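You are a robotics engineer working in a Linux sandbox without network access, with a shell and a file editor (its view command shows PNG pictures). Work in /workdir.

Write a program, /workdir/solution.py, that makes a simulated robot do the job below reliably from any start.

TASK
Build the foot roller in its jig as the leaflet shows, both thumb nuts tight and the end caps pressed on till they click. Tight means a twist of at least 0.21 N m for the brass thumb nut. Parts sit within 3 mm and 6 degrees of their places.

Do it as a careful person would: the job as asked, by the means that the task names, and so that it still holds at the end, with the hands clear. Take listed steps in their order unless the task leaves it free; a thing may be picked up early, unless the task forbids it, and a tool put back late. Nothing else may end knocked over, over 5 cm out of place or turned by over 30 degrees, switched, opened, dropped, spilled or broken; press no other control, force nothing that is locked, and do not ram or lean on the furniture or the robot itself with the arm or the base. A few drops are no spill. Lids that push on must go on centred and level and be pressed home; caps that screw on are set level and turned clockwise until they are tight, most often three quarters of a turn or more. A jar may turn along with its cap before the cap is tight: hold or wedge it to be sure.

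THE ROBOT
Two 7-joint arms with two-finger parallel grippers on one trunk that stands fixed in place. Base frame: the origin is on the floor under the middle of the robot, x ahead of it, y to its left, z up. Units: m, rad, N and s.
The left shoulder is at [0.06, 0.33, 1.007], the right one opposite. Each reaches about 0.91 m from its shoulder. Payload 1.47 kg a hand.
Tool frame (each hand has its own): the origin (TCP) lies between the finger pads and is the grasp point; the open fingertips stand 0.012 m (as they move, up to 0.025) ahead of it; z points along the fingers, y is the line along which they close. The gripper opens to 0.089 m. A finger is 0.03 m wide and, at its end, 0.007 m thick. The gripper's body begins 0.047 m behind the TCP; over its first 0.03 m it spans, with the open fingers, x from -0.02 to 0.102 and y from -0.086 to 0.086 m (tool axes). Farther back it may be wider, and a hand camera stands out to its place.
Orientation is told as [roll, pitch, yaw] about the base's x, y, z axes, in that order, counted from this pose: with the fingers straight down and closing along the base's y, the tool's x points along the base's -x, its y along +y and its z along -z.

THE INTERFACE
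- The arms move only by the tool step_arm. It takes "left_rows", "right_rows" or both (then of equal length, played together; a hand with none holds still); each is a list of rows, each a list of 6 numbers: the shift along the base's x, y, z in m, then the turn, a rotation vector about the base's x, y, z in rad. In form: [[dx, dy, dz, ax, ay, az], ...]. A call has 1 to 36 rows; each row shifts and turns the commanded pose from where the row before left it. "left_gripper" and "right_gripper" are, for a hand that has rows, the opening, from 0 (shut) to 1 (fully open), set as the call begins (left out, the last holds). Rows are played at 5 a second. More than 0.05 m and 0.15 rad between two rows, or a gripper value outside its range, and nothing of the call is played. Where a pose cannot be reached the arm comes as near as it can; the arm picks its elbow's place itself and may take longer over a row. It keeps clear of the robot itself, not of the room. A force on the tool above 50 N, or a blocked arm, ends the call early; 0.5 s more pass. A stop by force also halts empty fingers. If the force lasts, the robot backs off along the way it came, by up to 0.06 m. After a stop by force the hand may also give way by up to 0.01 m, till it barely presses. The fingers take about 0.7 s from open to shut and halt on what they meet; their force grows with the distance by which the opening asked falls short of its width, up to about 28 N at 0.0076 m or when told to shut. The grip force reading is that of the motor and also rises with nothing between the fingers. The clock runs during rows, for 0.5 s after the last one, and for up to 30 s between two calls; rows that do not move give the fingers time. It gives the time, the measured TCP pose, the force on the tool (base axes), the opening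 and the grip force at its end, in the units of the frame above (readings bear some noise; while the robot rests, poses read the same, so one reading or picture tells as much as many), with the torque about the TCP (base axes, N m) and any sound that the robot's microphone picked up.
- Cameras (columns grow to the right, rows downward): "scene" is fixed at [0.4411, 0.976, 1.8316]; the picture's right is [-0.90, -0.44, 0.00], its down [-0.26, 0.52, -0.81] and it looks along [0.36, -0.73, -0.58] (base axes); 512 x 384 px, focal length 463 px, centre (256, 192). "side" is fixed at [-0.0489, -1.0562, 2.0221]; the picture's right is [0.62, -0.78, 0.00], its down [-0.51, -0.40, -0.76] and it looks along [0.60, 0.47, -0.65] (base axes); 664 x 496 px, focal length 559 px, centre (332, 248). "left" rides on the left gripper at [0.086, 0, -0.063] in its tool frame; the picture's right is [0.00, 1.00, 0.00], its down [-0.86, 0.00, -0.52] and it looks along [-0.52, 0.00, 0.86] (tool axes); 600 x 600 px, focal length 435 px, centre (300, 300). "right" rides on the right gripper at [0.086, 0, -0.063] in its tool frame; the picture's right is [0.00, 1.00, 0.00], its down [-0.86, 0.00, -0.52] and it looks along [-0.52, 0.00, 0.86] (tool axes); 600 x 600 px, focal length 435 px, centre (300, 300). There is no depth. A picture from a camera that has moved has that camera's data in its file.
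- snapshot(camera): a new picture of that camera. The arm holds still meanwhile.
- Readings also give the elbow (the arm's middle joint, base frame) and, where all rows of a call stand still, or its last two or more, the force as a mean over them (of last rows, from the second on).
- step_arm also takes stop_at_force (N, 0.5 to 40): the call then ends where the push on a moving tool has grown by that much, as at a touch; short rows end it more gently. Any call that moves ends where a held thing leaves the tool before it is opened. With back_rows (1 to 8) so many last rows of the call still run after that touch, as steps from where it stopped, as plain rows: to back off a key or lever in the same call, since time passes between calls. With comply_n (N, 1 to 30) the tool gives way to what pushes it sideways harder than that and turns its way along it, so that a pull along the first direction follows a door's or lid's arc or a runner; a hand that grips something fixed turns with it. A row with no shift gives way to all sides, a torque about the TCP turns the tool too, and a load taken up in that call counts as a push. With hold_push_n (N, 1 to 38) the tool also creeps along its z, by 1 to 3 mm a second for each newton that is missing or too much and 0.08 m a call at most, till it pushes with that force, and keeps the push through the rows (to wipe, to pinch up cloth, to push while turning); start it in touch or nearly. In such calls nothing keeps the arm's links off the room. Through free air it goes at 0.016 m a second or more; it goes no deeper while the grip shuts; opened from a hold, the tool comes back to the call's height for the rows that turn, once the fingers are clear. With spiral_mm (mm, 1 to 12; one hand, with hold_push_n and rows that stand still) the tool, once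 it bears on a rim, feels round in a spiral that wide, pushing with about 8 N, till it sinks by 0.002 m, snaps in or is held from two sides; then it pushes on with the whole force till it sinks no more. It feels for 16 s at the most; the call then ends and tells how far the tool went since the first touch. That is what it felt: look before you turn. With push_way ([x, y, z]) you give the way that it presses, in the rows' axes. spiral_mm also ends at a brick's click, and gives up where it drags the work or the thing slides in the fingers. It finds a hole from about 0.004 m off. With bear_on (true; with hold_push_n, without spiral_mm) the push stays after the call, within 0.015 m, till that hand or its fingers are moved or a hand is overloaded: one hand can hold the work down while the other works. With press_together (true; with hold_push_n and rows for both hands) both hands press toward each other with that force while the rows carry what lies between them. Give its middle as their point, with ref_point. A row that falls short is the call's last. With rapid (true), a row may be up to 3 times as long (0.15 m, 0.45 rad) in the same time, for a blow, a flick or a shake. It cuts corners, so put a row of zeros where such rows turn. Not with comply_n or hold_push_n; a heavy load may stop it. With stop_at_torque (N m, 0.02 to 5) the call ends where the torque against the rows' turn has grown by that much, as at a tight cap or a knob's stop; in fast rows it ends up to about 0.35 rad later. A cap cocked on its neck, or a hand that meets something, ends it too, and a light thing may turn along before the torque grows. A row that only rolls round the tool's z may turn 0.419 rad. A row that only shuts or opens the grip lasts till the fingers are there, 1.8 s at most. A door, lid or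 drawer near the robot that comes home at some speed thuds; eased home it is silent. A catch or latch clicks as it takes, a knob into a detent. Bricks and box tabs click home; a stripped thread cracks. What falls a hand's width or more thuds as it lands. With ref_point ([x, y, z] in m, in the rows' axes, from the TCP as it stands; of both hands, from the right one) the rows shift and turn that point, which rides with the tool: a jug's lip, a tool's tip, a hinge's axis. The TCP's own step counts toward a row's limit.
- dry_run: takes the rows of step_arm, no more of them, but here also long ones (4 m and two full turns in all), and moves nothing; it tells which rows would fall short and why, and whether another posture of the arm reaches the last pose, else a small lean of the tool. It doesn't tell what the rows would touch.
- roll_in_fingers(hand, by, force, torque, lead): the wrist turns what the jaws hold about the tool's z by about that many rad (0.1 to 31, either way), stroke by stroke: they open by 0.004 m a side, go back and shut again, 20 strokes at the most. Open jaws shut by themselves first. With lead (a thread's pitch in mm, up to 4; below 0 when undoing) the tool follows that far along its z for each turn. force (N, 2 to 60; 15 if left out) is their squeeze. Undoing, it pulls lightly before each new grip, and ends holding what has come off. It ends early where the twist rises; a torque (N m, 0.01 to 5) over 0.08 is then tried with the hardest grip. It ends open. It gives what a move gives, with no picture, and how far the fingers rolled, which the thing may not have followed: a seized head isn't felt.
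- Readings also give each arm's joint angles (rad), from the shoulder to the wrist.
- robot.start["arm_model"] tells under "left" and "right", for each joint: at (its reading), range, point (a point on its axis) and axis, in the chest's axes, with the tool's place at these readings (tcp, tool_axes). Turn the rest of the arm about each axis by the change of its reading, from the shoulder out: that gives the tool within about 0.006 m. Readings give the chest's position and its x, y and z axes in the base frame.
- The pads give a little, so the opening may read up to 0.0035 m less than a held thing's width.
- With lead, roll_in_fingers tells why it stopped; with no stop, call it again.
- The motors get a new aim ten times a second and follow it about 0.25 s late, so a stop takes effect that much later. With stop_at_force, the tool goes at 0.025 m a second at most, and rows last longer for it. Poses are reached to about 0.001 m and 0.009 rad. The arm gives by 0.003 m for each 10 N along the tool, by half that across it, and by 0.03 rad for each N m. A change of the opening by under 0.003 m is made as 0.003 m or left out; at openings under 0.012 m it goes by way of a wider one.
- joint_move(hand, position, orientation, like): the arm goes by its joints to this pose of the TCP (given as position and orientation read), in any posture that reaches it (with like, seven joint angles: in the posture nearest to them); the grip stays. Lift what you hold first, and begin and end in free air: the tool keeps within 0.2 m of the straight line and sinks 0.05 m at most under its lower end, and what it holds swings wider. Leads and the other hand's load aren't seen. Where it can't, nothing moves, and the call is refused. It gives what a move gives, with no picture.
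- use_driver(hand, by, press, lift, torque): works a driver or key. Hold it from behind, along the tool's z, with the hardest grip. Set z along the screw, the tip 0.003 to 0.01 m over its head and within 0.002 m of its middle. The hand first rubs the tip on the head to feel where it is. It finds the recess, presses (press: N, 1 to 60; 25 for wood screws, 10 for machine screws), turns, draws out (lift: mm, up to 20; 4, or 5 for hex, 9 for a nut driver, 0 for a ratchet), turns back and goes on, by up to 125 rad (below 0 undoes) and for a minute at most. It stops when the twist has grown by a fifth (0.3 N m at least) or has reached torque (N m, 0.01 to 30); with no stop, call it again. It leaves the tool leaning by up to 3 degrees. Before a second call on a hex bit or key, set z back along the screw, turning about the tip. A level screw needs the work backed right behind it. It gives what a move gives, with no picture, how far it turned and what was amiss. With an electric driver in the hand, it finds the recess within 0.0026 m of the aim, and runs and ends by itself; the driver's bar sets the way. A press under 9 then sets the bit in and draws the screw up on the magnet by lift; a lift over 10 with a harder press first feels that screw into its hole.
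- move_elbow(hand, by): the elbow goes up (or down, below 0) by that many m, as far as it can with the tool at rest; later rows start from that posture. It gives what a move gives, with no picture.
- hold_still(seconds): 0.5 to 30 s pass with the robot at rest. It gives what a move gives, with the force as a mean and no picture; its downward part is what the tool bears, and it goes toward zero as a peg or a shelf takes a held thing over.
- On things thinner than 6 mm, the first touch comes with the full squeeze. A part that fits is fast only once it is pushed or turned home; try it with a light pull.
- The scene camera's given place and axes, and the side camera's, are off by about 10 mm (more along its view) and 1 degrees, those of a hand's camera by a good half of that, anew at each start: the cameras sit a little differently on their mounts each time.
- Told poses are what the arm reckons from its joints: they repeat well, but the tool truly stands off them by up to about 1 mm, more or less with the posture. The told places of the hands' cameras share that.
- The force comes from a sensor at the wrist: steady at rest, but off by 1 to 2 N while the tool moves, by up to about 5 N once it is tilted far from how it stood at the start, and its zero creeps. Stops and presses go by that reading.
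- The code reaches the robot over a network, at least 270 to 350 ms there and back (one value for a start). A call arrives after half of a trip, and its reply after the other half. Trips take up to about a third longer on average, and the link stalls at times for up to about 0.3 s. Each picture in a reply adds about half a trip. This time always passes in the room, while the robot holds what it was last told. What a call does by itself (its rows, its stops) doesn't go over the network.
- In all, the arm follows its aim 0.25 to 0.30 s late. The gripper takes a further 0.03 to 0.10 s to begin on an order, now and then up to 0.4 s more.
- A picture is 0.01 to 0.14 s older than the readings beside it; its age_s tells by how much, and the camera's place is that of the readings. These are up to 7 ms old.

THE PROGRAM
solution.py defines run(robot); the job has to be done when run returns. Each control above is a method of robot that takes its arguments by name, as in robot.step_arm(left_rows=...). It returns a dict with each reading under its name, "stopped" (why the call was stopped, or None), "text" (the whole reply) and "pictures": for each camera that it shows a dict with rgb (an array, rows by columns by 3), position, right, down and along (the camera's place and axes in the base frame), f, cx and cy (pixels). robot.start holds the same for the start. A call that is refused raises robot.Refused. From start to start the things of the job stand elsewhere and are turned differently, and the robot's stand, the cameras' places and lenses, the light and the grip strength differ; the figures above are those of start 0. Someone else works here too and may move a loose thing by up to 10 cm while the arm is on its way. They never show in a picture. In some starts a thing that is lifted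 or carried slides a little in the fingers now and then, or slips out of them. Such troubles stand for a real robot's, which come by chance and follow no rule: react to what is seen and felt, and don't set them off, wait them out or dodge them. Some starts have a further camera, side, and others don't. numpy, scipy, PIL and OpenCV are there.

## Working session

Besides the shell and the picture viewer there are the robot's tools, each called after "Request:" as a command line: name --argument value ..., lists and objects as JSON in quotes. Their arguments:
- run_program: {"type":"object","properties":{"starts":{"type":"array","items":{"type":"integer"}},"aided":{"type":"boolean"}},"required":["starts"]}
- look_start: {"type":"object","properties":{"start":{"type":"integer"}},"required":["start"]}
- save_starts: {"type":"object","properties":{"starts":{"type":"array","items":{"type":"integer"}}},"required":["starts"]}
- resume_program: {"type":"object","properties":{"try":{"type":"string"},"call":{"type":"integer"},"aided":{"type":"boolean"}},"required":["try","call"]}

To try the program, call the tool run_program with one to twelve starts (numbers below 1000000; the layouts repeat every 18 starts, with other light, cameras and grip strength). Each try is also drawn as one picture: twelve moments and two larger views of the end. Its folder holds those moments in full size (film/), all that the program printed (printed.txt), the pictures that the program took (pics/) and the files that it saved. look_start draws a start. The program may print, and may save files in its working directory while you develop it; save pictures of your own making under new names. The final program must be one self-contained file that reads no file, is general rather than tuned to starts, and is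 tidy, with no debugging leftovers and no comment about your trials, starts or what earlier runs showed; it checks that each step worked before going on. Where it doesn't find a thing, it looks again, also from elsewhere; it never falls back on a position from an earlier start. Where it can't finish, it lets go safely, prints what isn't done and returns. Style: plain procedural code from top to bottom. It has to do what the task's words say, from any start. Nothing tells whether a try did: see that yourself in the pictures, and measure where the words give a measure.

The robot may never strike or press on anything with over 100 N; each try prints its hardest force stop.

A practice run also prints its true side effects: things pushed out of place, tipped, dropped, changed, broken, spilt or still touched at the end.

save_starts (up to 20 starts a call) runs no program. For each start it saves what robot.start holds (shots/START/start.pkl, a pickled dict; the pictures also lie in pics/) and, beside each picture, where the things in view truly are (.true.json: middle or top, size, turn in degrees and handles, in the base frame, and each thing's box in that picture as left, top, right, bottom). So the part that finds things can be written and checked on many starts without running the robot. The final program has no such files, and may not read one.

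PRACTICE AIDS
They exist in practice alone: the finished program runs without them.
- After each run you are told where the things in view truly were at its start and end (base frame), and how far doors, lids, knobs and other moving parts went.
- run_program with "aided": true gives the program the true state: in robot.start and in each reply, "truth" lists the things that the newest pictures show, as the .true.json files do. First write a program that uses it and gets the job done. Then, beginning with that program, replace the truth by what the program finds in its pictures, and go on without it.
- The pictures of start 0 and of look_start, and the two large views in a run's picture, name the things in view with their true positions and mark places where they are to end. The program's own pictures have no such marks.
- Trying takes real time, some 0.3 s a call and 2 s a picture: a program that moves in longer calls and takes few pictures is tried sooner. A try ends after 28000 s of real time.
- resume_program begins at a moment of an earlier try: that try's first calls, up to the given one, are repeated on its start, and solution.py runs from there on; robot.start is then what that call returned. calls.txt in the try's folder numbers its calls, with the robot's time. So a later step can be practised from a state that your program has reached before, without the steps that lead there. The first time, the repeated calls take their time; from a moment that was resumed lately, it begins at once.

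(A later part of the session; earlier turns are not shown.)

View /workdir/tmp/a.png

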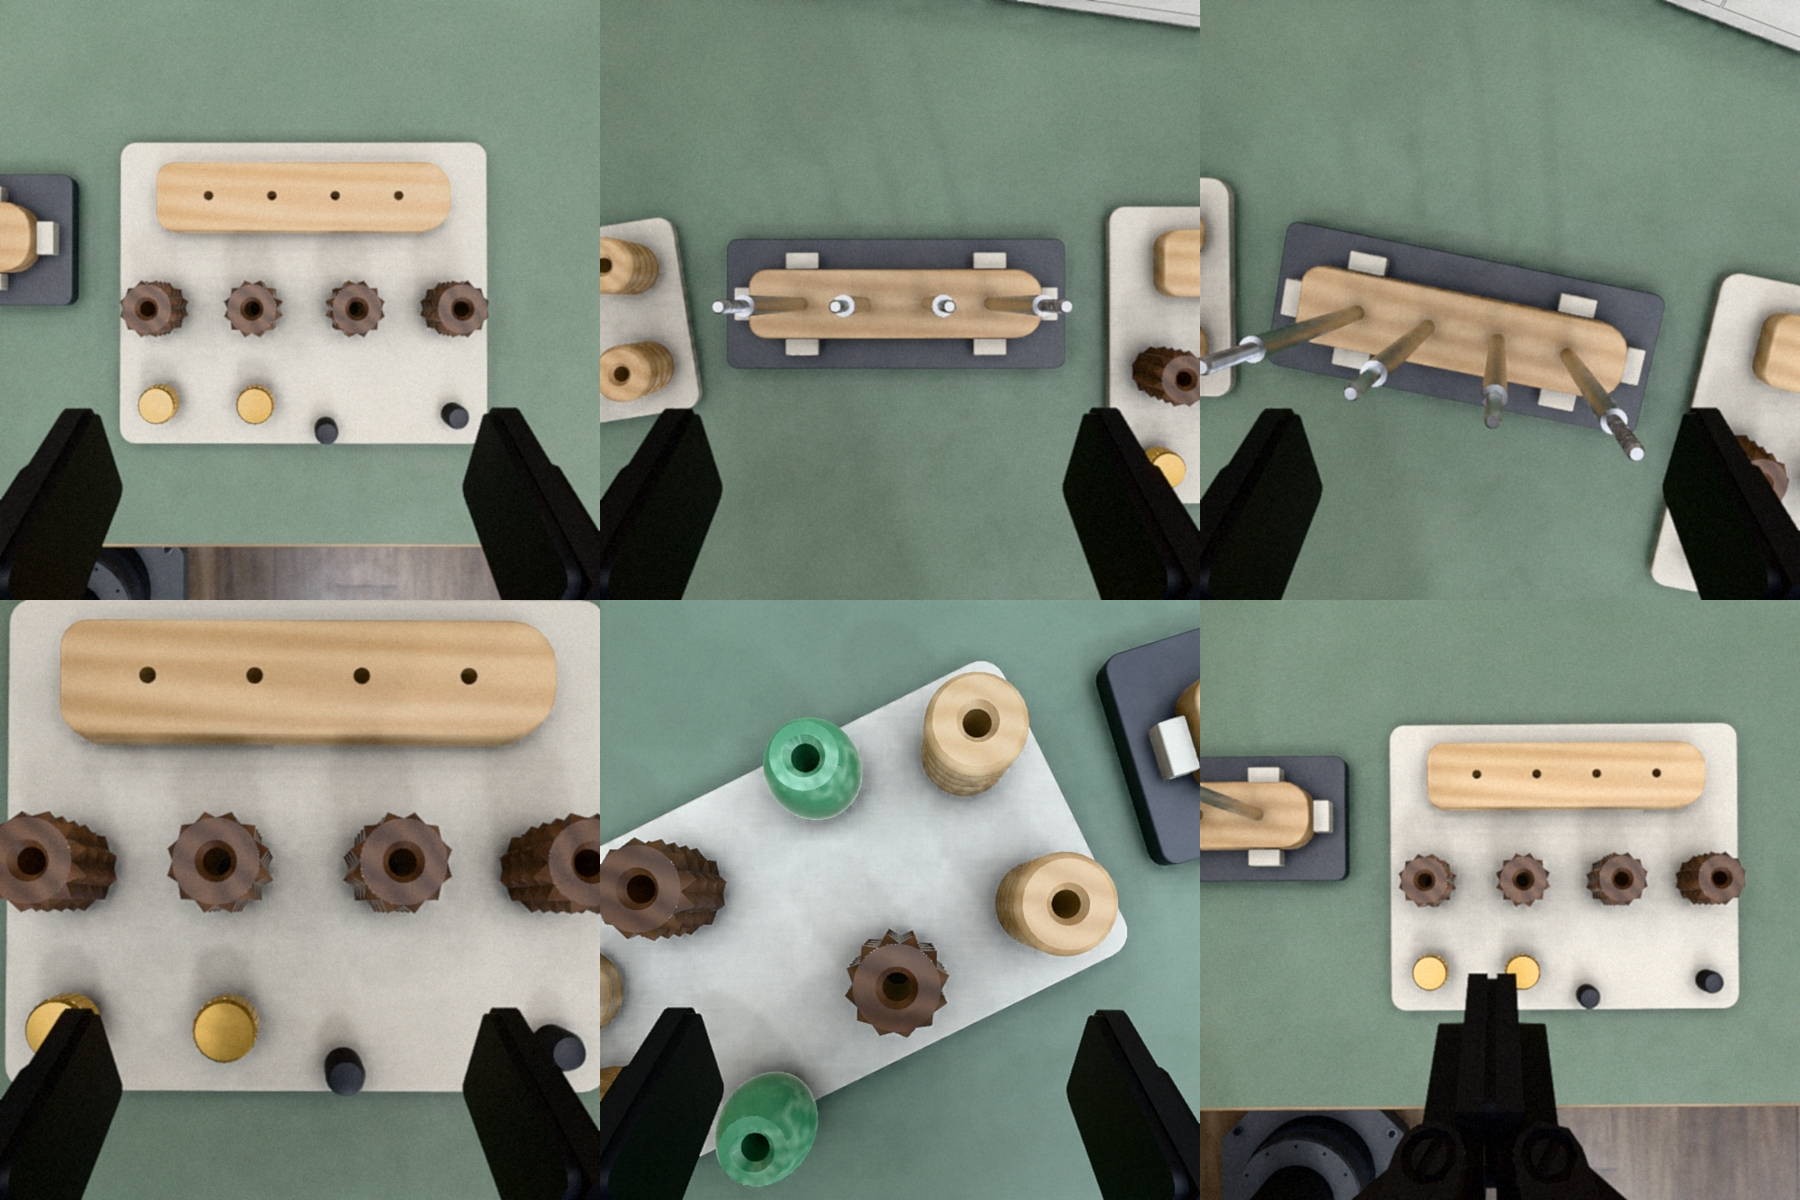

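View /workdir/tmp/b.png

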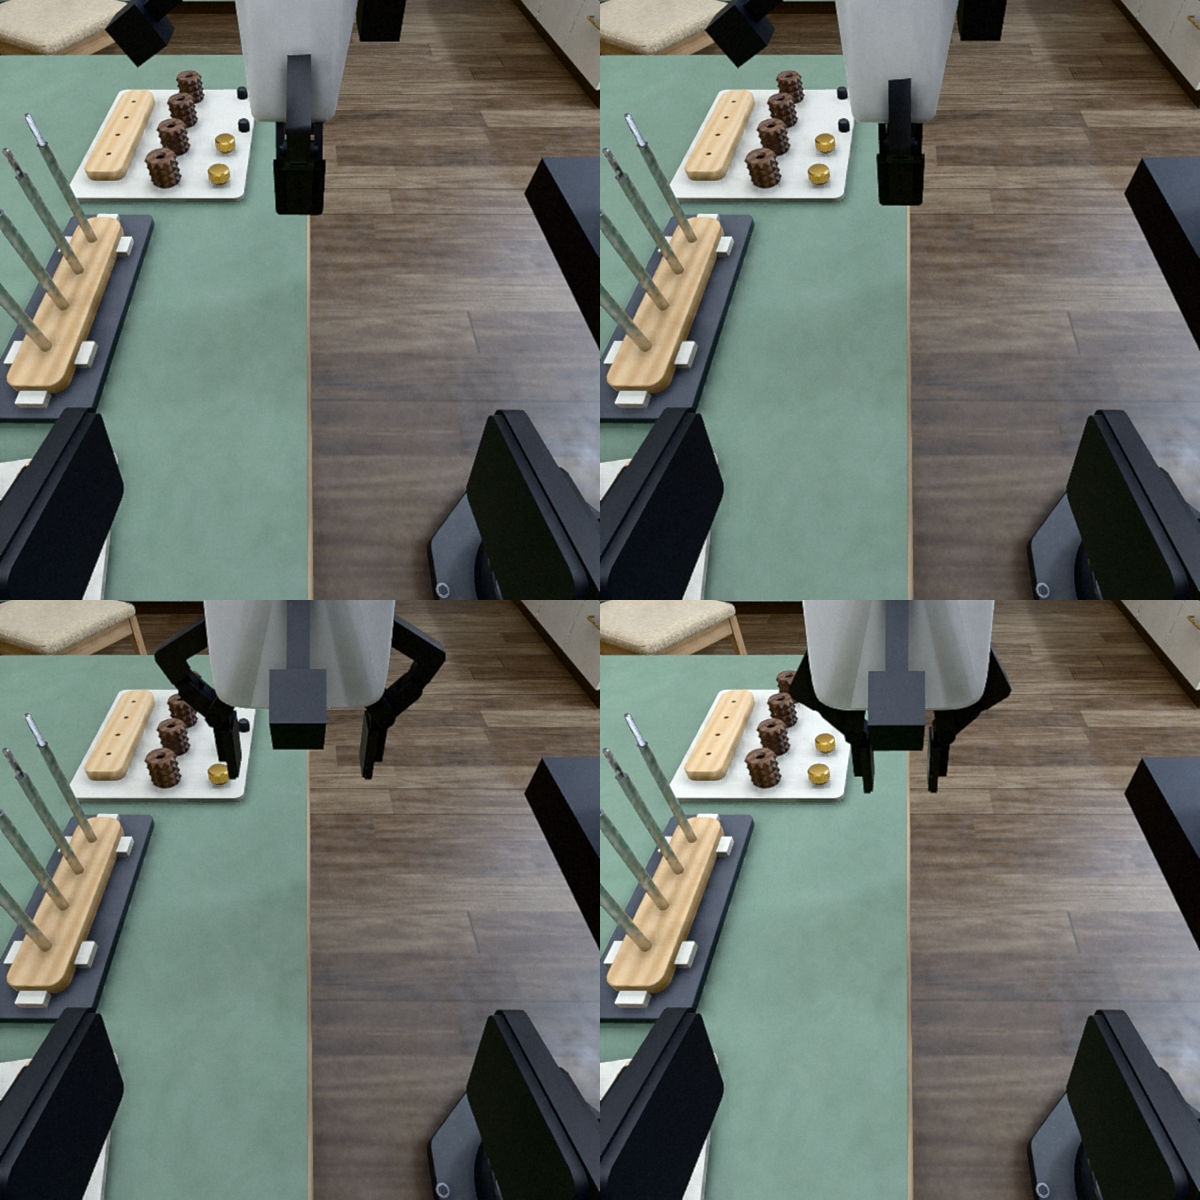

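```bash
cd /workdir
python3 -c "
import pickle,numpy as np,cv2
S=pickle.load(open('runs/004_start0/shots.pkl','rb'))
for i in range(6): print(S[i][2]['right_width'])
ims=[p['rgb'][:,:,::-1] for h,p,s in S]
g=lambda im:(255*(im/255.)**0.5).astype('u1')
cv2.imwrite('tmp/a.png',cv2.resize(np.vstack([g(ims[i][360:]) for i in (1,2,3)]),None,fx=1.8,fy=1.8,interpolation=cv2.INTER_CUBIC))
"
```

```text
0.0887
0.0621
0.0399
0.018
0.0
0.0887
```

View /workdir/tmp/a.png

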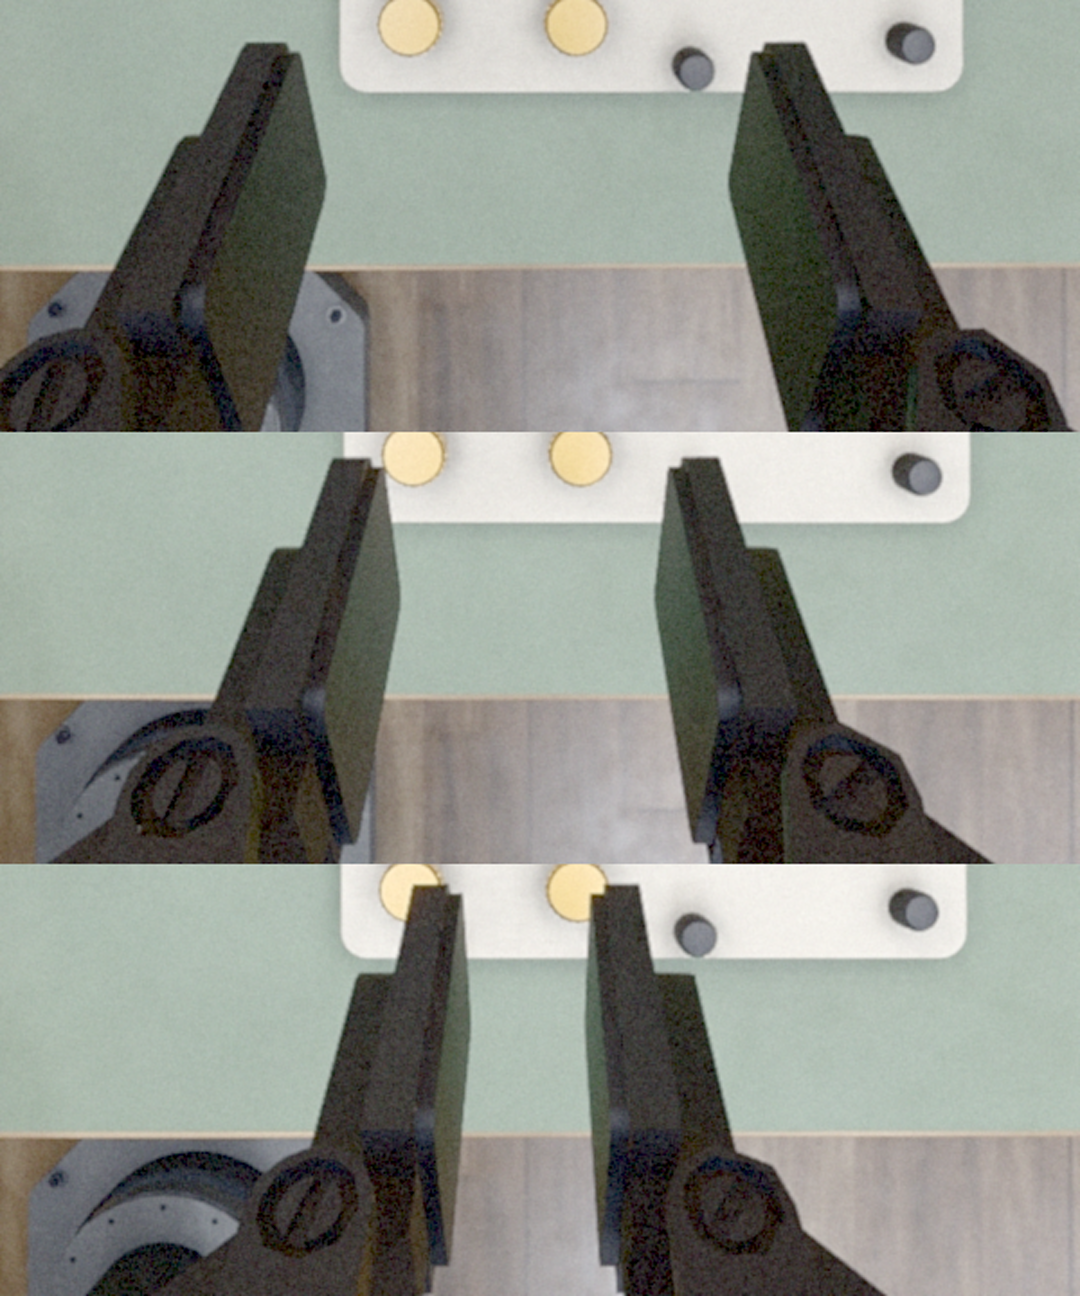

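```bash
cd /workdir; cat > tmp/cal.py <<'E'
import pickle,numpy as np,cv2
from scipy.spatial.transform import Rotation as Rot
from scipy.optimize import least_squares
from scipy.ndimage import map_coordinates, gaussian_filter1d
np.set_printoptions(precision=4,suppress=True,linewidth=160)
R0=np.diag([-1.,1,-1])
def Rm(rpy): return Rot.from_euler('xyz',rpy).as_matrix()@R0
A=0.5435
CAMP=np.array([.086,0,-.063]); CAMR=np.array([[0,1,0],[-np.cos(A),0,-np.sin(A)],[-np.sin(A),0,np.cos(A)]]).T
def proj(pos,R,P,f=435.):
    q=(P-pos)@R; return q[...,:2]/q[...,2:]*f+299.5
def mount(m): return CAMP+m[:3], CAMR@Rot.from_rotvec(m[3:6]).as_matrix()
def tipz(w): return np.sqrt(.055**2-(w/2-.009)**2)-.0299
G0=np.array([.016,.008,.013,.0135,-.0015,-.015,0.0])
def finger_pts(w,g=G0):
    P=[];T=[];N=[]
    for s in (1,-1):
        for a,b,n,k in [((g[0],.0035,g[6]),(g[0],.0065,g[6]),6,1),((g[0],g[1],-.003),(g[0],g[1],-.015),16,1),((g[2],g[3],-.021),(g[2],g[3],-.033),16,1),((-.011,0,g[4]),(.011,0,g[4]),24,1),((g[5],0,-.030),(g[5],0,-.005),28,1)]:
            a=np.array(a);b=np.array(b)
            p=a+np.linspace(0,1,n)[:,None]*(b-a)+[0,w/2,tipz(w)]
            P.append(p*[1,s,1]);T.append(np.tile((b-a)*[1,s,1]*s/np.linalg.norm(b-a),(n,1)))
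    return np.vstack(P),np.vstack(T)
def normals(pos,R,P,T):
    u=proj(pos,R,P);t=proj(pos,R,P+T*1e-4)-u;t/=np.linalg.norm(t,axis=1)[:,None]
    return u,np.c_[t[:,1],-t[:,0]]
def edges(img,u,n,reach,sign=1):
    s=np.arange(-reach-2,reach+2.01,.5)
    q=(u[:,None]+s[None,:,None]*n[:,None]).astype('f')
    pr=map_coordinates(img,[q[...,1],q[...,0]],order=1,mode='nearest')
    d=gaussian_filter1d(pr,2,axis=1,order=1)*2*sign
    k=np.argmax(d[:,4:-4],1)+4;i=np.arange(len(u))
    a,b,c=d[i,k-1],d[i,k],d[i,k+1]
    off=s[k]+.5*np.clip(.5*(a-c)/np.minimum(a-2*b+c,-1e-9),-1,1)
    ok=(u.min(1)>4)&(u.max(1)<595)
    return u+off[:,None]*n,b*ok
def fit_fingers(pics,g=G0,free=False,m=None):
    m=np.zeros(7) if m is None else m;g=g.copy()
    for reach in (30,15,6,3,2,2):
        obs=[]
        for img,w in pics:
            P,T=finger_pts(w,g);u,n=normals(*mount(m),P,T)
            e,st=edges(np.minimum(img.astype('f').mean(2),110 if reach>5 else 255),u,n,reach)
            obs.append((w,e,n,st>5))
        fr=free and reach<7
        def res(x):
            gg=g.copy()
            if fr: gg[[0,1,2,3,4,5]]=x[7:]
            r=[(((proj(*mount(x),finger_pts(w,gg)[0])-e)*n).sum(1)+x[6])[ok] for w,e,n,ok in obs]
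            return np.r_[np.concatenate(r),x[:3]/.01,x[3:6]/.02,x[6]/.5,([(x[7]-.016)/1e-4] if fr else [])]
        s=least_squares(res,np.r_[m,g[:6]] if fr else m,loss='soft_l1',f_scale=max(.2,reach/10),x_scale='jac')
        m=s.x[:7]
        if fr: g[:6]=s.x[7:]
    return m,g,s.fun[:-8],obs
if __name__=='__main__':
    S=pickle.load(open('runs/004_start0/shots.pkl','rb'))
    pics=[(p['rgb'],s[h+'_width']) for h,p,s in S]
    m,g,r,obs=fit_fingers([pics[i] for i in (1,2,6,16)],free=True)
    print(m,g*1000,np.median(abs(r)),r.std())
    for i in (0,1,2,3,6,7,8,9,16,17,18,21,22,23,28):
        m1,_,r,_=fit_fingers([pics[i]],g); print(i,pics[i][1],m1[:3]*1000,np.degrees(m1[3:6]),m1[6],np.median(abs(r)))
    im=cv2.resize(pics[2][0][360:,:,::-1],None,fx=2,fy=2)
    for e in obs[1][1]: cv2.circle(im,(int(e[0]*2+1),int((e[1]-360)*2+1)),1,(0,0,255),-1)
    cv2.imwrite('tmp/a.png',im)
E
python3 tmp/cal.py
```

```text
[ 0.0007  0.002   0.0031  0.012   0.0004  0.0015 -0.0694] [ 15.9999   6.7777   7.1341  14.1285   1.2068 -14.4268   0.    ] 0.16845943846011296 0.320269254650872
0 0.0887 [0.8584 2.0034 3.3269] [ 0.5189 -0.002   0.0833] -0.09487653822884216 0.08025740651094322
1 0.0621 [0.423  2.0235 2.1302] [ 1.1336 -0.0178  0.0624] 0.09141148394354534 0.095905668928526
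2 0.0399 [0.9242 1.9631 3.6003] [0.4119 0.0223 0.1217] -0.13446850923500359 0.08143883491756743
3 0.018 [2.0577 1.8356 4.7543] [-0.4078  0.0659  0.0853] -0.20359878409871407 0.08909698288781204
6 0.0887 [0.8024 2.0176 3.2765] [ 0.5677 -0.0088  0.0921] -0.08300823113987121 0.06982849400077645
7 0.0887 [0.7518 1.8081 3.2378] [0.6006 0.0713 0.0581] -0.06326815837044915 0.07389665540210485
8 0.0887 [0.9331 1.9119 3.4829] [0.4334 0.0461 0.085 ] -0.12676245876836345 0.06747388780763702
9 0.0887 [0.6921 2.0949 3.1308] [ 0.6798 -0.0449  0.0953] -0.047498796974996094 0.08687803862447888
16 0.0887 [0.8062 1.8863 3.2452] [0.5659 0.0558 0.0896] -0.07260941746307739 0.08697890213729605
17 0.0887 [0.7843 1.8996 3.2744] [0.5665 0.0548 0.0964] -0.08127096344628129 0.06568820241794548
18 0.0887 [0.777  1.9738 3.2183] [0.5941 0.0131 0.0951] -0.054468544434696876 0.08906220324177627
21 0.0887 [0.6771 1.4472 4.6225] [ 0.1912 -0.1833 -0.238 ] 0.06021485429069039 0.0767429414564536
22 0.0887 [0.5734 1.4623 4.4492] [ 0.2942 -0.1819 -0.2295] 0.05282454559325692 0.06239717933210549
23 0.0887 [0.6362 1.4631 4.5659] [ 0.2258 -0.1869 -0.2336] 0.04158668920051801 0.06801751526697197
28 0.0887 [0.6436 1.3971 4.5624] [ 0.2277 -0.155  -0.2398] 0.040749919110192497 0.07754443055490753
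```

```bash
cd /workdir; cat > tmp/v.py <<'E'
import sys; sys.path.insert(0,'tmp')
from cal import *
S=pickle.load(open('runs/004_start0/shots.pkl','rb'))
m=np.array([.0008,.002,.0033,.01,0,.0015])
rows=[]
for i in (6,7,8,11,17,18):
    h,p,s=S[i]; R=Rm(s[h+'_orientation']); c,Q=mount(m); pos=s[h+'_position']+R@c
    row=[]
    for y in (-.131,-.177,-.223,-.269):
        u=proj(pos,R@Q,np.array([.73,y,.905]))
        row.append(cv2.resize(cv2.getRectSubPix(p['rgb'],(60,60),tuple(u))[:,:,::-1],None,fx=4,fy=4,interpolation=cv2.INTER_CUBIC))
    rows.append(np.vstack(row))
cv2.imwrite('tmp/a.png',np.hstack(rows))
E
python3 tmp/v.py
```

```text
(no output)
```

View /workdir/tmp/a.png

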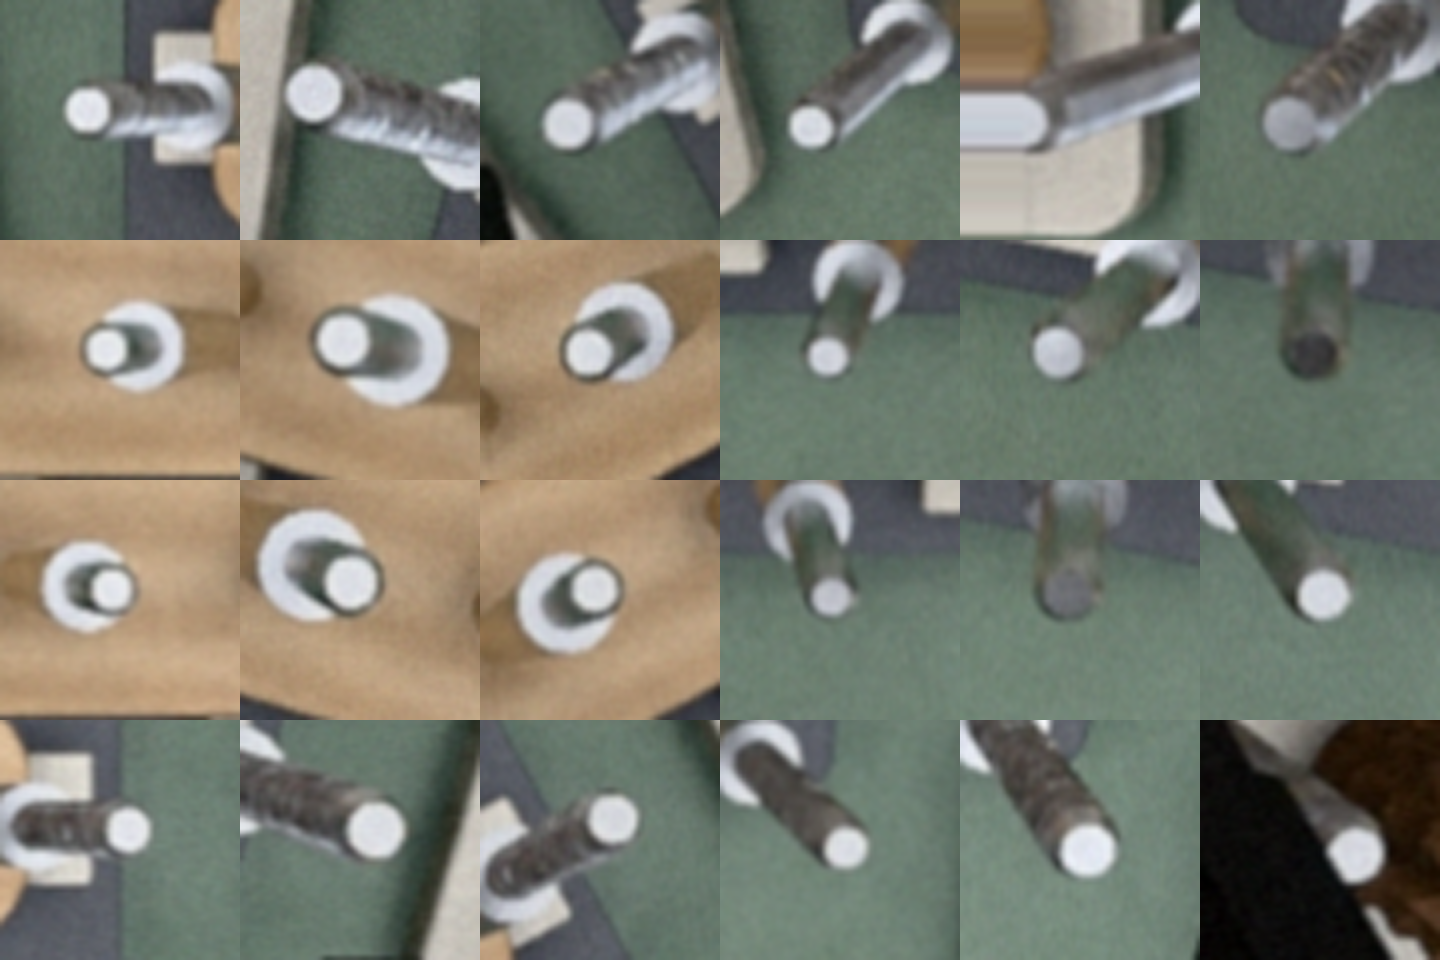

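```bash
cd /workdir; cat > tmp/ba.py <<'E'
import sys; sys.path.insert(0,'tmp')
from cal import *
def disc(img,pos,R,P,r,reach=7,sign=1):
    """centre (px) of a bright horizontal disc"""
    g=img.astype('f')[...,2]*sign
    a=np.linspace(0,2*np.pi,24,endpoint=False); C=np.c_[np.cos(a),np.sin(a),0*a]
    u0=proj(pos,R,P); ring=proj(pos,R,P+C*r)-u0
    if u0.min()<20 or u0.max()>580: return None
    d=np.stack(np.meshgrid(np.arange(-reach,reach+.1,.5),np.arange(-reach,reach+.1,.5)),-1).reshape(-1,1,2)
    smp=lambda q:map_coordinates(g,[q[...,1],q[...,0]],order=1)
    sc=np.percentile(smp(u0+d+ring*.7)-smp(u0+d+ring*1.25),20,axis=1)
    k=sc.argmax()
    if sc[k]<25: return None
    u=u0+d[k,0]; n=ring/np.linalg.norm(ring,axis=1)[:,None]
    for _ in range(2):
        e,st=edges(g,u+ring,n,1.5,-1)
        x=np.linalg.lstsq(np.c_[n,np.ones(24)],((e-u-ring)*n).sum(1),rcond=None)[0]; u=u+x[:2]
    return u,x[2]/np.linalg.norm(ring,axis=1).mean()*r+r
def toolpose(h,p,s,mode):
    if mode=='tcp': return np.array(s[h+'_position']),Rm(s[h+'_orientation'])
    R=np.c_[p['right'],p['down'],p['along']]@CAMR.T
    return p['position']-R@CAMP,R
def cam(h,p,s,m,mode):
    t,R=toolpose(h,p,s,mode); c,Q=mount(m); return t+R@c,R@Q
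if __name__=='__main__':
  S=pickle.load(open('runs/004_start0/shots.pkl','rb'))
  m=np.array([.0008,.002,.0033,.01,0,.0015])
  X=np.array([[.73,y,.91] for y in (-.131,-.177,-.223,-.269)])
  for i in (0,6,8,10,12,13,17,20,21,22,25):
    h,p,s=S[i]; a,Ra=toolpose(h,p,s,'tcp'); b,Rb=toolpose(h,p,s,'cam')
    print(i,(b-a)*1000,Rot.from_matrix(Rb@Ra.T).as_rotvec()*1000)
  obs=[]
  for i in range(6,20):
    h,p,s=S[i]
    for k in range(4):
        o=disc(p['rgb'],*cam(h,p,s,m,'cam'),X[k],.0023,12)
        if o: obs.append((i,k,o[0],o[1]))
  print(len(obs),[np.median([o[3] for o in obs if o[1]==k]) for k in range(4)])
  for mode in ('tcp','cam'):
    def res(x): return np.concatenate([proj(*cam(*S[i],x[:6],mode),x[6:18].reshape(4,3)[k],435+(x[18] if len(x)>18 else 0))-u for i,k,u,r in obs])
    for ff in ([],[0]):
      s=least_squares(res,np.r_[m,X.ravel(),ff],loss='soft_l1',f_scale=.5,x_scale='jac')
      print(mode,s.x[:3]*1000,np.degrees(s.x[3:6]),np.median(abs(s.fun)),s.x[18:]);print(s.x[6:18].reshape(4,3).T)
    r=s.fun.reshape(-1,2)
    print(' '.join(str(np.median([q for q,o in zip(r,obs) if o[0]==i],0).round(1)) for i in sorted({o[0] for o in obs})))
E
python3 tmp/ba.py
```

```text
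0 [ 0.3816 -0.222   1.7004] [-0.092  -0.5967  0.4724]
6 [ 0.6731 -0.395   1.2958] [ 0.2154 -0.3986  0.7356]
8 [ 0.3427 -0.4991  1.325 ] [ 0.7453 -0.3866  0.8848]
10 [-0.0815 -0.4032  1.292 ] [-0.2911  0.5007  0.092 ]
12 [0.2328 0.8497 1.0503] [-0.1651  0.6224 -1.7478]
13 [ 0.0643 -0.9017  1.292 ] [-0.3924  0.3213  0.9331]
17 [ 0.4852 -0.2486  0.9817] [ 0.1487  0.4067 -0.0298]
20 [ 0.4489 -0.2501  1.3265] [1.3275 0.6481 0.5552]
21 [-0.8383 -0.9002  0.6588] [-0.3039  0.6948 -0.8209]
22 [-1.5629 -0.5438  0.2768] [ 0.1106 -0.3514  0.6383]
25 [-1.1167 -0.3369  0.6609] [ 0.683  -1.2892  1.8766]
39 [np.float64(0.00212699429582154), np.float64(0.0019525747290396022), np.float64(0.001937516412219896), np.float64(0.0021320633048785144)]
tcp [0.1196 1.3449 1.5201] [0.6178 0.2145 0.0796] 0.32439276275738393 []
[[ 0.7297  0.7299  0.73    0.7299]
 [-0.1299 -0.176  -0.2219 -0.2678]
 [ 0.9107  0.9085  0.9086  0.9116]]
tcp [-1.5699  1.4625  4.1676] [0.6756 0.1647 0.0715] 0.35340917385752846 [-16.3742]
[[ 0.7297  0.7299  0.73    0.7299]
 [-0.1293 -0.1759 -0.222  -0.2683]
 [ 0.912   0.9103  0.9104  0.9129]]
[ 0.1 -0.4] [ 0.4 -0.4] [-0.2  0.2] [0.2 0.3] [-1.5 -6.4] [0. 0.] [-0.3  0.2] [0.5 0.4] [ 3.7 -3.5] [0.3 0.6] [-0.6  0.2] [0.2 0.1] [-2.2 -0.1] [-0. -0.]
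cam [-0.6638  0.7165  1.7874] [0.6507 0.3699 0.0149] 0.28465512304066465 []
[[ 0.7297  0.7298  0.7299  0.73  ]
 [-0.1299 -0.1761 -0.222  -0.268 ]
 [ 0.9113  0.909   0.9091  0.9121]]
cam [-2.5665  0.9004  4.9786] [0.6866 0.3105 0.0091] 0.37172301547045095 [-17.896]
[[ 0.7297  0.7299  0.73    0.73  ]
 [-0.1292 -0.176  -0.2221 -0.2685]
 [ 0.9122  0.9108  0.9109  0.9133]]
[-0.2  0.3] [-0.4 -0.1] [-0.   0.3] [0.4 0. ] [-2.  -6.8] [ 0.4 -0.3] [-0.5  0.4] [ 0.2 -0.2] [ 4.  -3.2] [-0.1  0.5] [ 0.1 -0.2] [ 0.2 -0. ] [0.1 0.2] [ 0.  -0.2]
```

```bash
cd /workdir; cat > tmp/ba2.py <<'E'
import sys; sys.path.insert(0,'tmp')
from ba import *
S=pickle.load(open(sys.argv[1] if len(sys.argv)>1 else 'runs/004_start0/shots.pkl','rb'))
m=np.array([.0008,.002,.0033,.01,0,.0015])
X=np.array([[.73,y,z] for y,z in ((-.130,.911),(-.176,.909),(-.222,.909),(-.268,.911))])
obs=[]
for i in range(6,20):
    h,p,s=S[i]
    for k in range(4):
        o=disc(p['rgb'],*cam(h,p,s,m,'tcp'),X[k],.0021,4)
        if o: obs.append((i,k,o[0],o[1]))
# lines: (axis, pos, z, lo, hi, outward sign, channel sign)
def jig(q,eye):
    x,y,yaw,zb,zp,bw,bl,pw,pl=q; P=[];T=[];W=[];V=[]
    for kind,(w,l,z) in enumerate(((bw,bl,zb),(pw,pl,zp))):
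        for s in (1,-1):
            t=np.linspace(-1,1,30)*(.055 if kind==0 else .11); P.append(np.c_[0*t+s*w,t,0*t+z]);T.append(np.tile([0,-s,0],(30,1)));W+=[kind]*30;V+=[s*(eye[0]-x)<w]*30
            if kind:
              t=np.linspace(-1,1,20)*.036; P.append(np.c_[t,0*t+s*l,0*t+z]);T.append(np.tile([s,0,0],(20,1)));W+=[kind]*20;V+=[s*(eye[1]-y)<l]*20
    R=Rot.from_euler('z',yaw).as_matrix()
    return np.vstack(P)@R.T+[x,y,0],np.vstack(T)@R.T,np.array(W),np.array(V)
q=np.array([.73,-.199,0,.765,.749,.025,.1075,.0475,.125])
for mode in ('tcp','cam'):
  x=np.r_[m,X.ravel(),q,0,0]
  for reach in (5,2,2):
    E=[]
    for i in range(6,20):
        c=cam(*S[i],x[:6],mode); P,T,W,V=jig(x[18:27],c[0]); u,n=normals(*c,P,T)
        g=S[i][1]['rgb'].astype('f').mean(2)
        out=np.sign(((proj(*c,P+(P-np.r_[x[18:20],0])*[1,1,0]*.01)-u)*n).sum(1)); n=n*out[:,None]
        e,st=edges(g,u,n*np.where(W==0,-1,1)[:,None],reach); E.append((i,e,n,(st>5)&V))
    def pj(c,P,x):
        q=(P-c[0])@c[1];q=q[...,:2]/q[...,2:];return q*(1+x[28]*(q**2).sum(-1,keepdims=True))*(435+x[27])+299.5
    def res(x,pri):
        C={i:cam(*S[i],x[:6],mode) for i in range(6,20)}
        a=np.concatenate([pj(C[i],x[6:18].reshape(4,3)[k],x)-u for i,k,u,r in obs])
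        b=np.concatenate([((pj(C[i],jig(x[18:27],C[i][0])[0],x)-e)*n).sum(1)[ok] for i,e,n,ok in E])
        return np.r_[a,b*.3,x[27]*pri,x[28]*pri*400]
    s=least_squares(res,x,loss='soft_l1',f_scale=.3,x_scale='jac',args=(100,)); x=s.x
  print(mode,x[:3]*1000,np.degrees(x[3:6]),np.median(abs(s.fun[:2*len(obs)])),np.median(abs(s.fun[2*len(obs):]))/.3,x[18:]);print(x[6:18].reshape(4,3).T)
  s=least_squares(res,x,loss='soft_l1',f_scale=.3,x_scale='jac',args=(.001,)); x=s.x
  print(' free f',x[:3]*1000,np.degrees(x[3:6]),np.median(abs(s.fun[:2*len(obs)])),np.median(abs(s.fun[2*len(obs):]))/.3,x[18:])
E
python3 tmp/ba2.py
```

```text
tcp [1.1325 1.5066 0.6064] [0.4514 0.1693 0.0875] 0.22162022020535233 0.3269260796429415 [     0.7298     -0.1993     -0.0002      0.7663      0.7507      0.0249 118294.9689      0.0504      0.13        0.0001      0.    ]
[[ 0.7298  0.7298  0.7299  0.7299]
 [-0.1298 -0.176  -0.222  -0.268 ]
 [ 0.9121  0.9095  0.9095  0.9126]]
 free f [0.9492 1.3568 0.8822] [0.4552 0.1953 0.0923] 0.1888942417029824 0.26358611022487577 [      0.7298      -0.1991      -0.0004       0.7665       0.751        0.0251 -953204.1319       0.0506       0.1308      -3.6924       0.0087]
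cam [0.0246 1.2938 1.5433] [0.4557 0.1667 0.0655] 0.17190390503063213 0.18152993591209252 [     0.7298     -0.2024      0.0007      0.7662      0.7497      0.025  567755.4255      0.0506      0.1272     -0.         -0.    ]
[[ 0.7298  0.7298  0.7298  0.7299]
 [-0.1299 -0.1761 -0.222  -0.268 ]
 [ 0.9123  0.9094  0.9096  0.9127]]
 free f [-0.3065  1.2943  2.1171] [0.4558 0.1689 0.0628] 0.1685815764490286 0.18979548283769082 [      0.7298      -0.2024       0.0008       0.7663       0.75         0.025  2271553.9473       0.0507       0.1274      -2.0803       0.0002]
```

```bash
cd /workdir; cat > tmp/fg.py <<'E'
import sys; sys.path.insert(0,'tmp')
from cal import *
S=pickle.load(open('runs/004_start0/shots.pkl','rb'))
pics=[(p['rgb'],s[h+'_width']) for h,p,s in S]
idx=[1,2,3,5,6,16]
def fp(w,g,dz=0):
    P=[];T=[];L=[]
    xa,ya,xc,yc,zd,xe,yd,ye=g
    for s in (1,-1):
        for k,(a,b,n) in enumerate([((xa,.003,0),(xa,.0055,0),6),((xa,ya,-.003),(xa,ya,-.014),16),((xc,yc,-.022),(xc,yc,-.033),16),((-.011,yd,zd),(.011,yd,zd),24),((xe,ye,-.030),(xe,ye,-.005),28)]):
            a=np.array(a);b=np.array(b)
            p=a+np.linspace(0,1,n)[:,None]*(b-a)+[0,w/2,tipz(w)+dz]
            P.append(p*[1,s,1]);T.append(np.tile((b-a)*[1,s,1]*s/np.linalg.norm(b-a),(n,1)));L+=[k]*n
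    return np.vstack(P),np.vstack(T),np.array(L)
x=np.r_[.0008,.002,.0033,.008,0,.0015,0, .016,.0068,.008,.014,0,-.015,0,0, np.zeros(len(idx))]
for reach in (6,3,2,2):
    obs=[]
    for j,i in enumerate(idx):
        img,w=pics[i];P,T,L=fp(w,x[7:15],x[15+j]);u,n=normals(*mount(x),P,T)
        e,st=edges(img.astype('f').mean(2),u,n,reach);obs.append((w,e,n,st>15,L))
    def res(x):
        r=[(((proj(*mount(x),fp(w,x[7:15],x[15+j])[0])-e)*n).sum(1)+x[6])[ok] for j,(w,e,n,ok,L) in enumerate(obs)]
        return np.r_[np.concatenate(r),x[6]/.05,(x[7]+x[12]-.001)/1e-5,x[13]/1e-5,x[14]/1e-5,x[15:]/.0003]
    s=least_squares(res,x,loss='soft_l1',f_scale=.2,x_scale='jac');x=s.x
print(x[:3]*1000,np.degrees(x[3:6]),x[6],x[7:15]*1000,x[15:]*1000,np.median(abs(s.fun)))
for j,(w,e,n,ok,L) in enumerate(obs):
    r=((proj(*mount(x),fp(w,x[7:15],x[15+j])[0])-e)*n).sum(1)+x[6]
    print(w,[f'{r[ok&(L==k)].mean():.2f}/{r[ok&(L==k)].std():.2f}' for k in range(5)])
E
python3 tmp/fg.py 2>/dev/null
```

```text
[0.4696 1.7915 3.0876] [0.6595 0.0862 0.0576] -0.1263737571031099 [ 15.7279   6.7886   7.2811  13.9165   1.1901 -14.7279   0.0004   0.0012] [ 0.3256 -0.0371 -0.0651  0.0014 -0.005   0.0215] 0.12265487958275598
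0.0621 ['0.76/0.11', '0.50/0.17', '0.22/0.22', '-0.15/0.10', '-0.50/0.14']
0.0399 ['-0.08/0.14', '-0.15/0.12', '-0.24/0.16', '0.06/0.11', '0.19/0.10']
0.018 ['-0.00/0.08', '-0.01/0.09', '0.06/0.10', '0.06/0.15', '0.07/0.18']
0.0887 ['-0.06/0.07', '-0.05/0.14', '-0.27/0.00', '0.02/0.07', '0.01/0.12']
0.0887 ['-0.06/0.11', '-0.05/0.20', '-0.24/0.00', '0.02/0.09', '0.05/0.10']
0.0887 ['-0.04/0.06', '-0.04/0.20', '-0.16/0.00', '0.01/0.09', '0.05/0.13']
```

```bash
cd /workdir
cat > tmp/lib0.py <<'E'
import numpy as np, pickle, time
from scipy.spatial.transform import Rotation as Rot
np.set_printoptions(precision=4,suppress=True,linewidth=160)
R0=np.diag([-1.,1,-1]); UP=np.array([0,0,1.])
def Rm(rpy): return Rot.from_euler('xyz',rpy).as_matrix()@R0
def lean(az,tilt,roll=0): return Rot.from_euler('ZYZ',[az,-tilt,np.pi+roll]).as_matrix()@R0
st={}; shots=[]; RB=[None]
def tipz(w): return np.sqrt(.055**2-(w/2-.009)**2)-.0299
def note(h,r,tag=''):
    st.update(r)
    extra=[l for l in r['text'].split('\n') if not l.startswith(('left_','right_','chest','time_s','left joints','right joints'))]
    print(f"{st['time_s']:.0f}",tag,st[h+'_position'],'F',st.get(h+'_force'),'T',st[h+'_wrist_torque'],'w',st[h+'_width'],st[h+'_gripper_force'],r['stopped'] or '',*extra)
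    return r
def go(h,p,Rb=None,g=None,v=0.04,tag='',hold=2,**k):
    p0=np.array(st[h+'_position']); Ra=Rm(st[h+'_orientation'])
    if Rb is None: Rb=Ra
    d=np.array(p)-p0; w=Rot.from_matrix(Rb@Ra.T).as_rotvec()
    n=min(36-hold,int(max(np.linalg.norm(d)/v,np.linalg.norm(w)/0.12))+1)
    kw={h+'_rows':[list(np.r_[d,w]/n)]*n+[[0.]*6]*hold}
    if g is not None: kw[h+'_gripper']=g
    return note(h,RB[0].step_arm(**kw,**k),tag)
def rows(h,rs,g=None,tag='',**k):
    kw={h+'_rows':[list(map(float,r)) for r in rs]}
    if g is not None: kw[h+'_gripper']=g
    return note(h,RB[0].step_arm(**kw,**k),tag)
def grip(h,w,tag='grip'): return rows(h,[[0]*6],w/.089,tag)
def snap(h,tag=''):
    r=RB[0].snapshot(camera=h)
    shots.append((h,r['pictures'][h],dict(((k,v) for k,v in st.items() if k not in('pictures','arm_model')),tag=tag,truth=r.get('truth'))))
    pickle.dump(shots,open('shots.pkl','wb'))
    return r.get('truth')
def near(T,p):
    t=min(T,key=lambda t:np.linalg.norm(np.array(t['centre'])-p)); return t['name'],t['centre'],t['tilt']
def begin(robot):
    RB[0]=robot; st.update(robot.start)
def unwind(h):
    s=1 if h=='left' else -1
    go(h,[0.45,s*0.45,1.08],Rm([0,0,-s*np.sign(st[h+'_joint angles'][6])*1.6]))
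    go(h,[0.5,s*0.45,1.05],lean(0,.5))
E
cat tmp/lib0.py - > solution.py <<'E'
def run(robot):
    begin(robot); h='right'
    unwind('right')
    go(h,[.7,-.2,1.0],lean(0.2,.8))
    for i in range(3): rows(h,[[0]*6],tag='zero')
    for i in range(6): rows(h,[[.0002,0,0,0,0,0]],tag='x.2')
    for i in range(4): rows(h,[[0,-.0003,0,0,0,0]],tag='y-.3')
    for y,ry,tilt,depth in [(-.399,-.131,.45,.02),(-.47,-.177,.8,.06),(-.541,-.223,.94,.06),(-.612,-.269,.6,.0)]:
        R=lean(0,tilt); p=np.array([.678,y,.749+.031])
        go(h,p+UP*.1,R,.056/.089); snap(h,'hover')
        go(h,p,R,v=.02,tag='down')
        grip(h,0)
        go(h,p+UP*.02,R,v=.01,tag='lift')
        go(h,[.66,y,.98],R)
        t=np.array([.73,ry,.912+.031])
        go(h,t+UP*.03,R)
        go(h,t+UP*.005,R,v=.01)
        T=snap(h,'held'); print(near(T,t))
        go(h,t-UP*(.031+depth),R,v=.004,stop_at_force=8,tag='insert')
        T=snap(h,'in'); print(near(T,t))
        grip(h,.047)
        T=snap(h,'released'); print(near(T,[.73,ry,.8]))
        go(h,t+UP*.03,R,v=.02)
E
```

```text
(no output)
```

Request:
run_program --starts '[0]' --aided true

```text
start 0: the program ran to its end; ended at 131 s after 72 calls; force stops 0; side effects: none; picture: runs/005_start0/film.png
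truly, at the start (base frame, m): ribbed roller middle [0.648, 0.2, 0.768], turned -81.0 degrees; studded roller middle [0.734, 0.142, 0.768], turned -81.0 degrees; studded roller middle [0.678, -0.541, 0.768], turned -90.0 degrees; ribbed roller middle [0.682, -0.01, 0.768], turned -81.0 degrees; studded roller middle [0.678, -0.399, 0.768], turned -90.0 degrees; jade roller middle [0.628, 0.129, 0.768], turned -135.0 degrees; jade roller middle [0.764, 0.068, 0.768], turned -168.0 degrees; studded roller middle [0.678, -0.612, 0.768], turned -90.0 degrees; ribbed roller middle [0.705, 0.201, 0.768], turned 94.0 degrees; studded roller middle [0.678, -0.47, 0.768], turned -90.0 degrees; studded roller middle [0.671, 0.06, 0.768], turned -81.0 degrees; ribbed roller middle [0.757, 0.002, 0.768], turned -81.0 degrees; side bar middle [0.76, -0.505, 0.757], turned -90.0 degrees; brass thumb nut middle [0.608, -0.399, 0.758], turned 90.0 degrees; black end cap middle [0.587, -0.522, 0.757], turned 134.0 degrees; brass thumb nut middle [0.608, -0.47, 0.758], turned 90.0 degrees
truly, at the end (base frame, m): ribbed roller middle [0.648, 0.2, 0.768], turned -81.0 degrees; studded roller middle [0.734, 0.142, 0.768], turned -81.0 degrees; studded roller middle [0.73, -0.223, 0.787], turned -90.0 degrees; ribbed roller middle [0.682, -0.01, 0.768], turned -81.0 degrees; studded roller middle [0.73, -0.131, 0.787], turned -91.0 degrees; jade roller middle [0.628, 0.129, 0.768], turned -135.0 degrees; jade roller middle [0.764, 0.068, 0.768], turned -168.0 degrees; studded roller middle [0.731, -0.269, 0.787], turned -103.0 degrees; ribbed roller middle [0.705, 0.201, 0.768], turned 94.0 degrees; studded roller middle [0.73, -0.177, 0.787], turned -91.0 degrees; studded roller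 middle [0.671, 0.06, 0.768], turned -81.0 degrees; ribbed roller middle [0.757, 0.002, 0.768], turned -81.0 degrees; side bar middle [0.76, -0.505, 0.757], turned -90.0 degrees; brass thumb nut middle [0.608, -0.399, 0.758], turned 90.0 degrees; black end cap middle [0.587, -0.522, 0.757], turned 134.0 degrees; brass thumb nut middle [0.608, -0.47, 0.758], turned 90.0 degrees
 -1.2] T [-0.19, 0.04, -0.21] w 0.0396 28.1 
('studded roller', [0.73, -0.177, 0.937], 0)
73 insert [0.73, -0.1766, 0.8525] F [1.5, 2.0, -1.6] T [-0.23, 0.02, -0.22] w 0.0396 27.9 
('studded roller', [0.73, -0.177, 0.841], 0)
74 grip [0.73, -0.1766, 0.8526] F [1.5, 1.8, -1.1] T [-0.21, 0.05, -0.21] w 0.0464 0.0 
('studded roller', [0.73, -0.177, 0.787], 0)
78  [0.73, -0.1775, 0.9723] F [1.4, 2.1, -1.4] T [-0.23, 0.0, -0.24] w 0.0464 0.2 
81  [0.6775, -0.5413, 0.8801] F [1.8, 2.0, -1.6] T [-0.2, -0.04, -0.26] w 0.0556 0.0 
84 down [0.6782, -0.5412, 0.7802] F [1.3, 2.0, -1.5] T [-0.2, -0.06, -0.26] w 0.0556 0.0 
86 grip [0.6781, -0.5412, 0.7802] F [1.7, 2.1, -1.4] T [-0.22, -0.01, -0.28] w 0.0396 28.1 
87 lift [0.6779, -0.5409, 0.7996] F [1.7, 2.2, -1.6] T [-0.22, -0.01, -0.28] w 0.0396 28.1 
90  [0.6603, -0.5415, 0.9808] F [1.8, 2.1, -1.4] T [-0.21, 0.02, -0.27] w 0.0396 27.9 
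93  [0.7295, -0.2223, 0.9725] F [1.4, 2.4, -1.8] T [-0.23, -0.06, -0.3] w 0.0396 27.7 
95  [0.7304, -0.2231, 0.9481] F [1.6, 2.3, -1.7] T [-0.22, -0.05, -0.29] w 0.0396 27.7 
('studded roller', [0.731, -0.223, 0.936], 0)
101 insert [0.73, -0.2228, 0.8529] F [1.6, 1.9, -1.7] T [-0.19, -0.04, -0.23] w 0.0396 27.6 
('studded roller', [0.73, -0.223, 0.841], 0)
103 grip [0.7308, -0.223, 0.8531] F [1.7, 2.2, -1.6] T [-0.23, -0.05, -0.27] w 0.0476 0.1 
('studded roller', [0.73, -0.223, 0.787], 0)
106  [0.7299, -0.2228, 0.9732] F [1.9, 2.5, -1.7] T [-0.24, -0.03, -0.3] w 0.0476 0.1 
110  [0.6779, -0.6124, 0.8792] F [1.2, 1.3, -1.3] T [-0.18, 0.04, -0.11] w 0.0556 0.0 
112 down [0.6777, -0.6121, 0.7799] F [1.4, 1.5, -1.4] T [-0.19, 0.05, -0.14] w 0.0556 0.1 
114 grip [0.6778, -0.6121, 0.7802] F [1.5, 1.3, -1.2] T [-0.18, 0.08, -0.13] w 0.0399 27.6 
116 lift [0.6782, -0.6117, 0.8002] F [1.3, 1.4, -1.6] T [-0.19, 0.05, -0.12] w 0.0399 27.5 
118  [0.6598, -0.6119, 0.9799] F [1.0, 1.5, -1.6] T [-0.19, 0.03, -0.14] w 0.0399 27.9 
121  [0.7305, -0.2695, 0.973] F [1.8, 1.1, -0.9] T [-0.17, 0.17, -0.11] w 0.0399 28.0 
123  [0.7302, -0.269, 0.9483] F [1.2, 1.4, -1.5] T [-0.18, 0.06, -0.13] w 0.0399 27.9 
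('studded roller', [0.731, -0.27, 0.936], 0)
127 insert [0.7301, -0.2686, 0.9117] F [1.6, 1.4, -1.5] T [-0.13, 0.12, -0.1] w 0.0399 27.7 
('studded roller', [0.731, -0.269, 0.9], 0)
129 grip [0.7302, -0.2687, 0.9119] F [1.4, 1.2, -1.0] T [-0.16, 0.09, -0.11] w 0.0467 0.1 
('studded roller', [0.731, -0.269, 0.787], 0)
131  [0.7294, -0.2692, 0.9735] F [1.2, 1.2, -1.1] T [-0.16, 0.06, -0.1] w 0.0467 0.0
```

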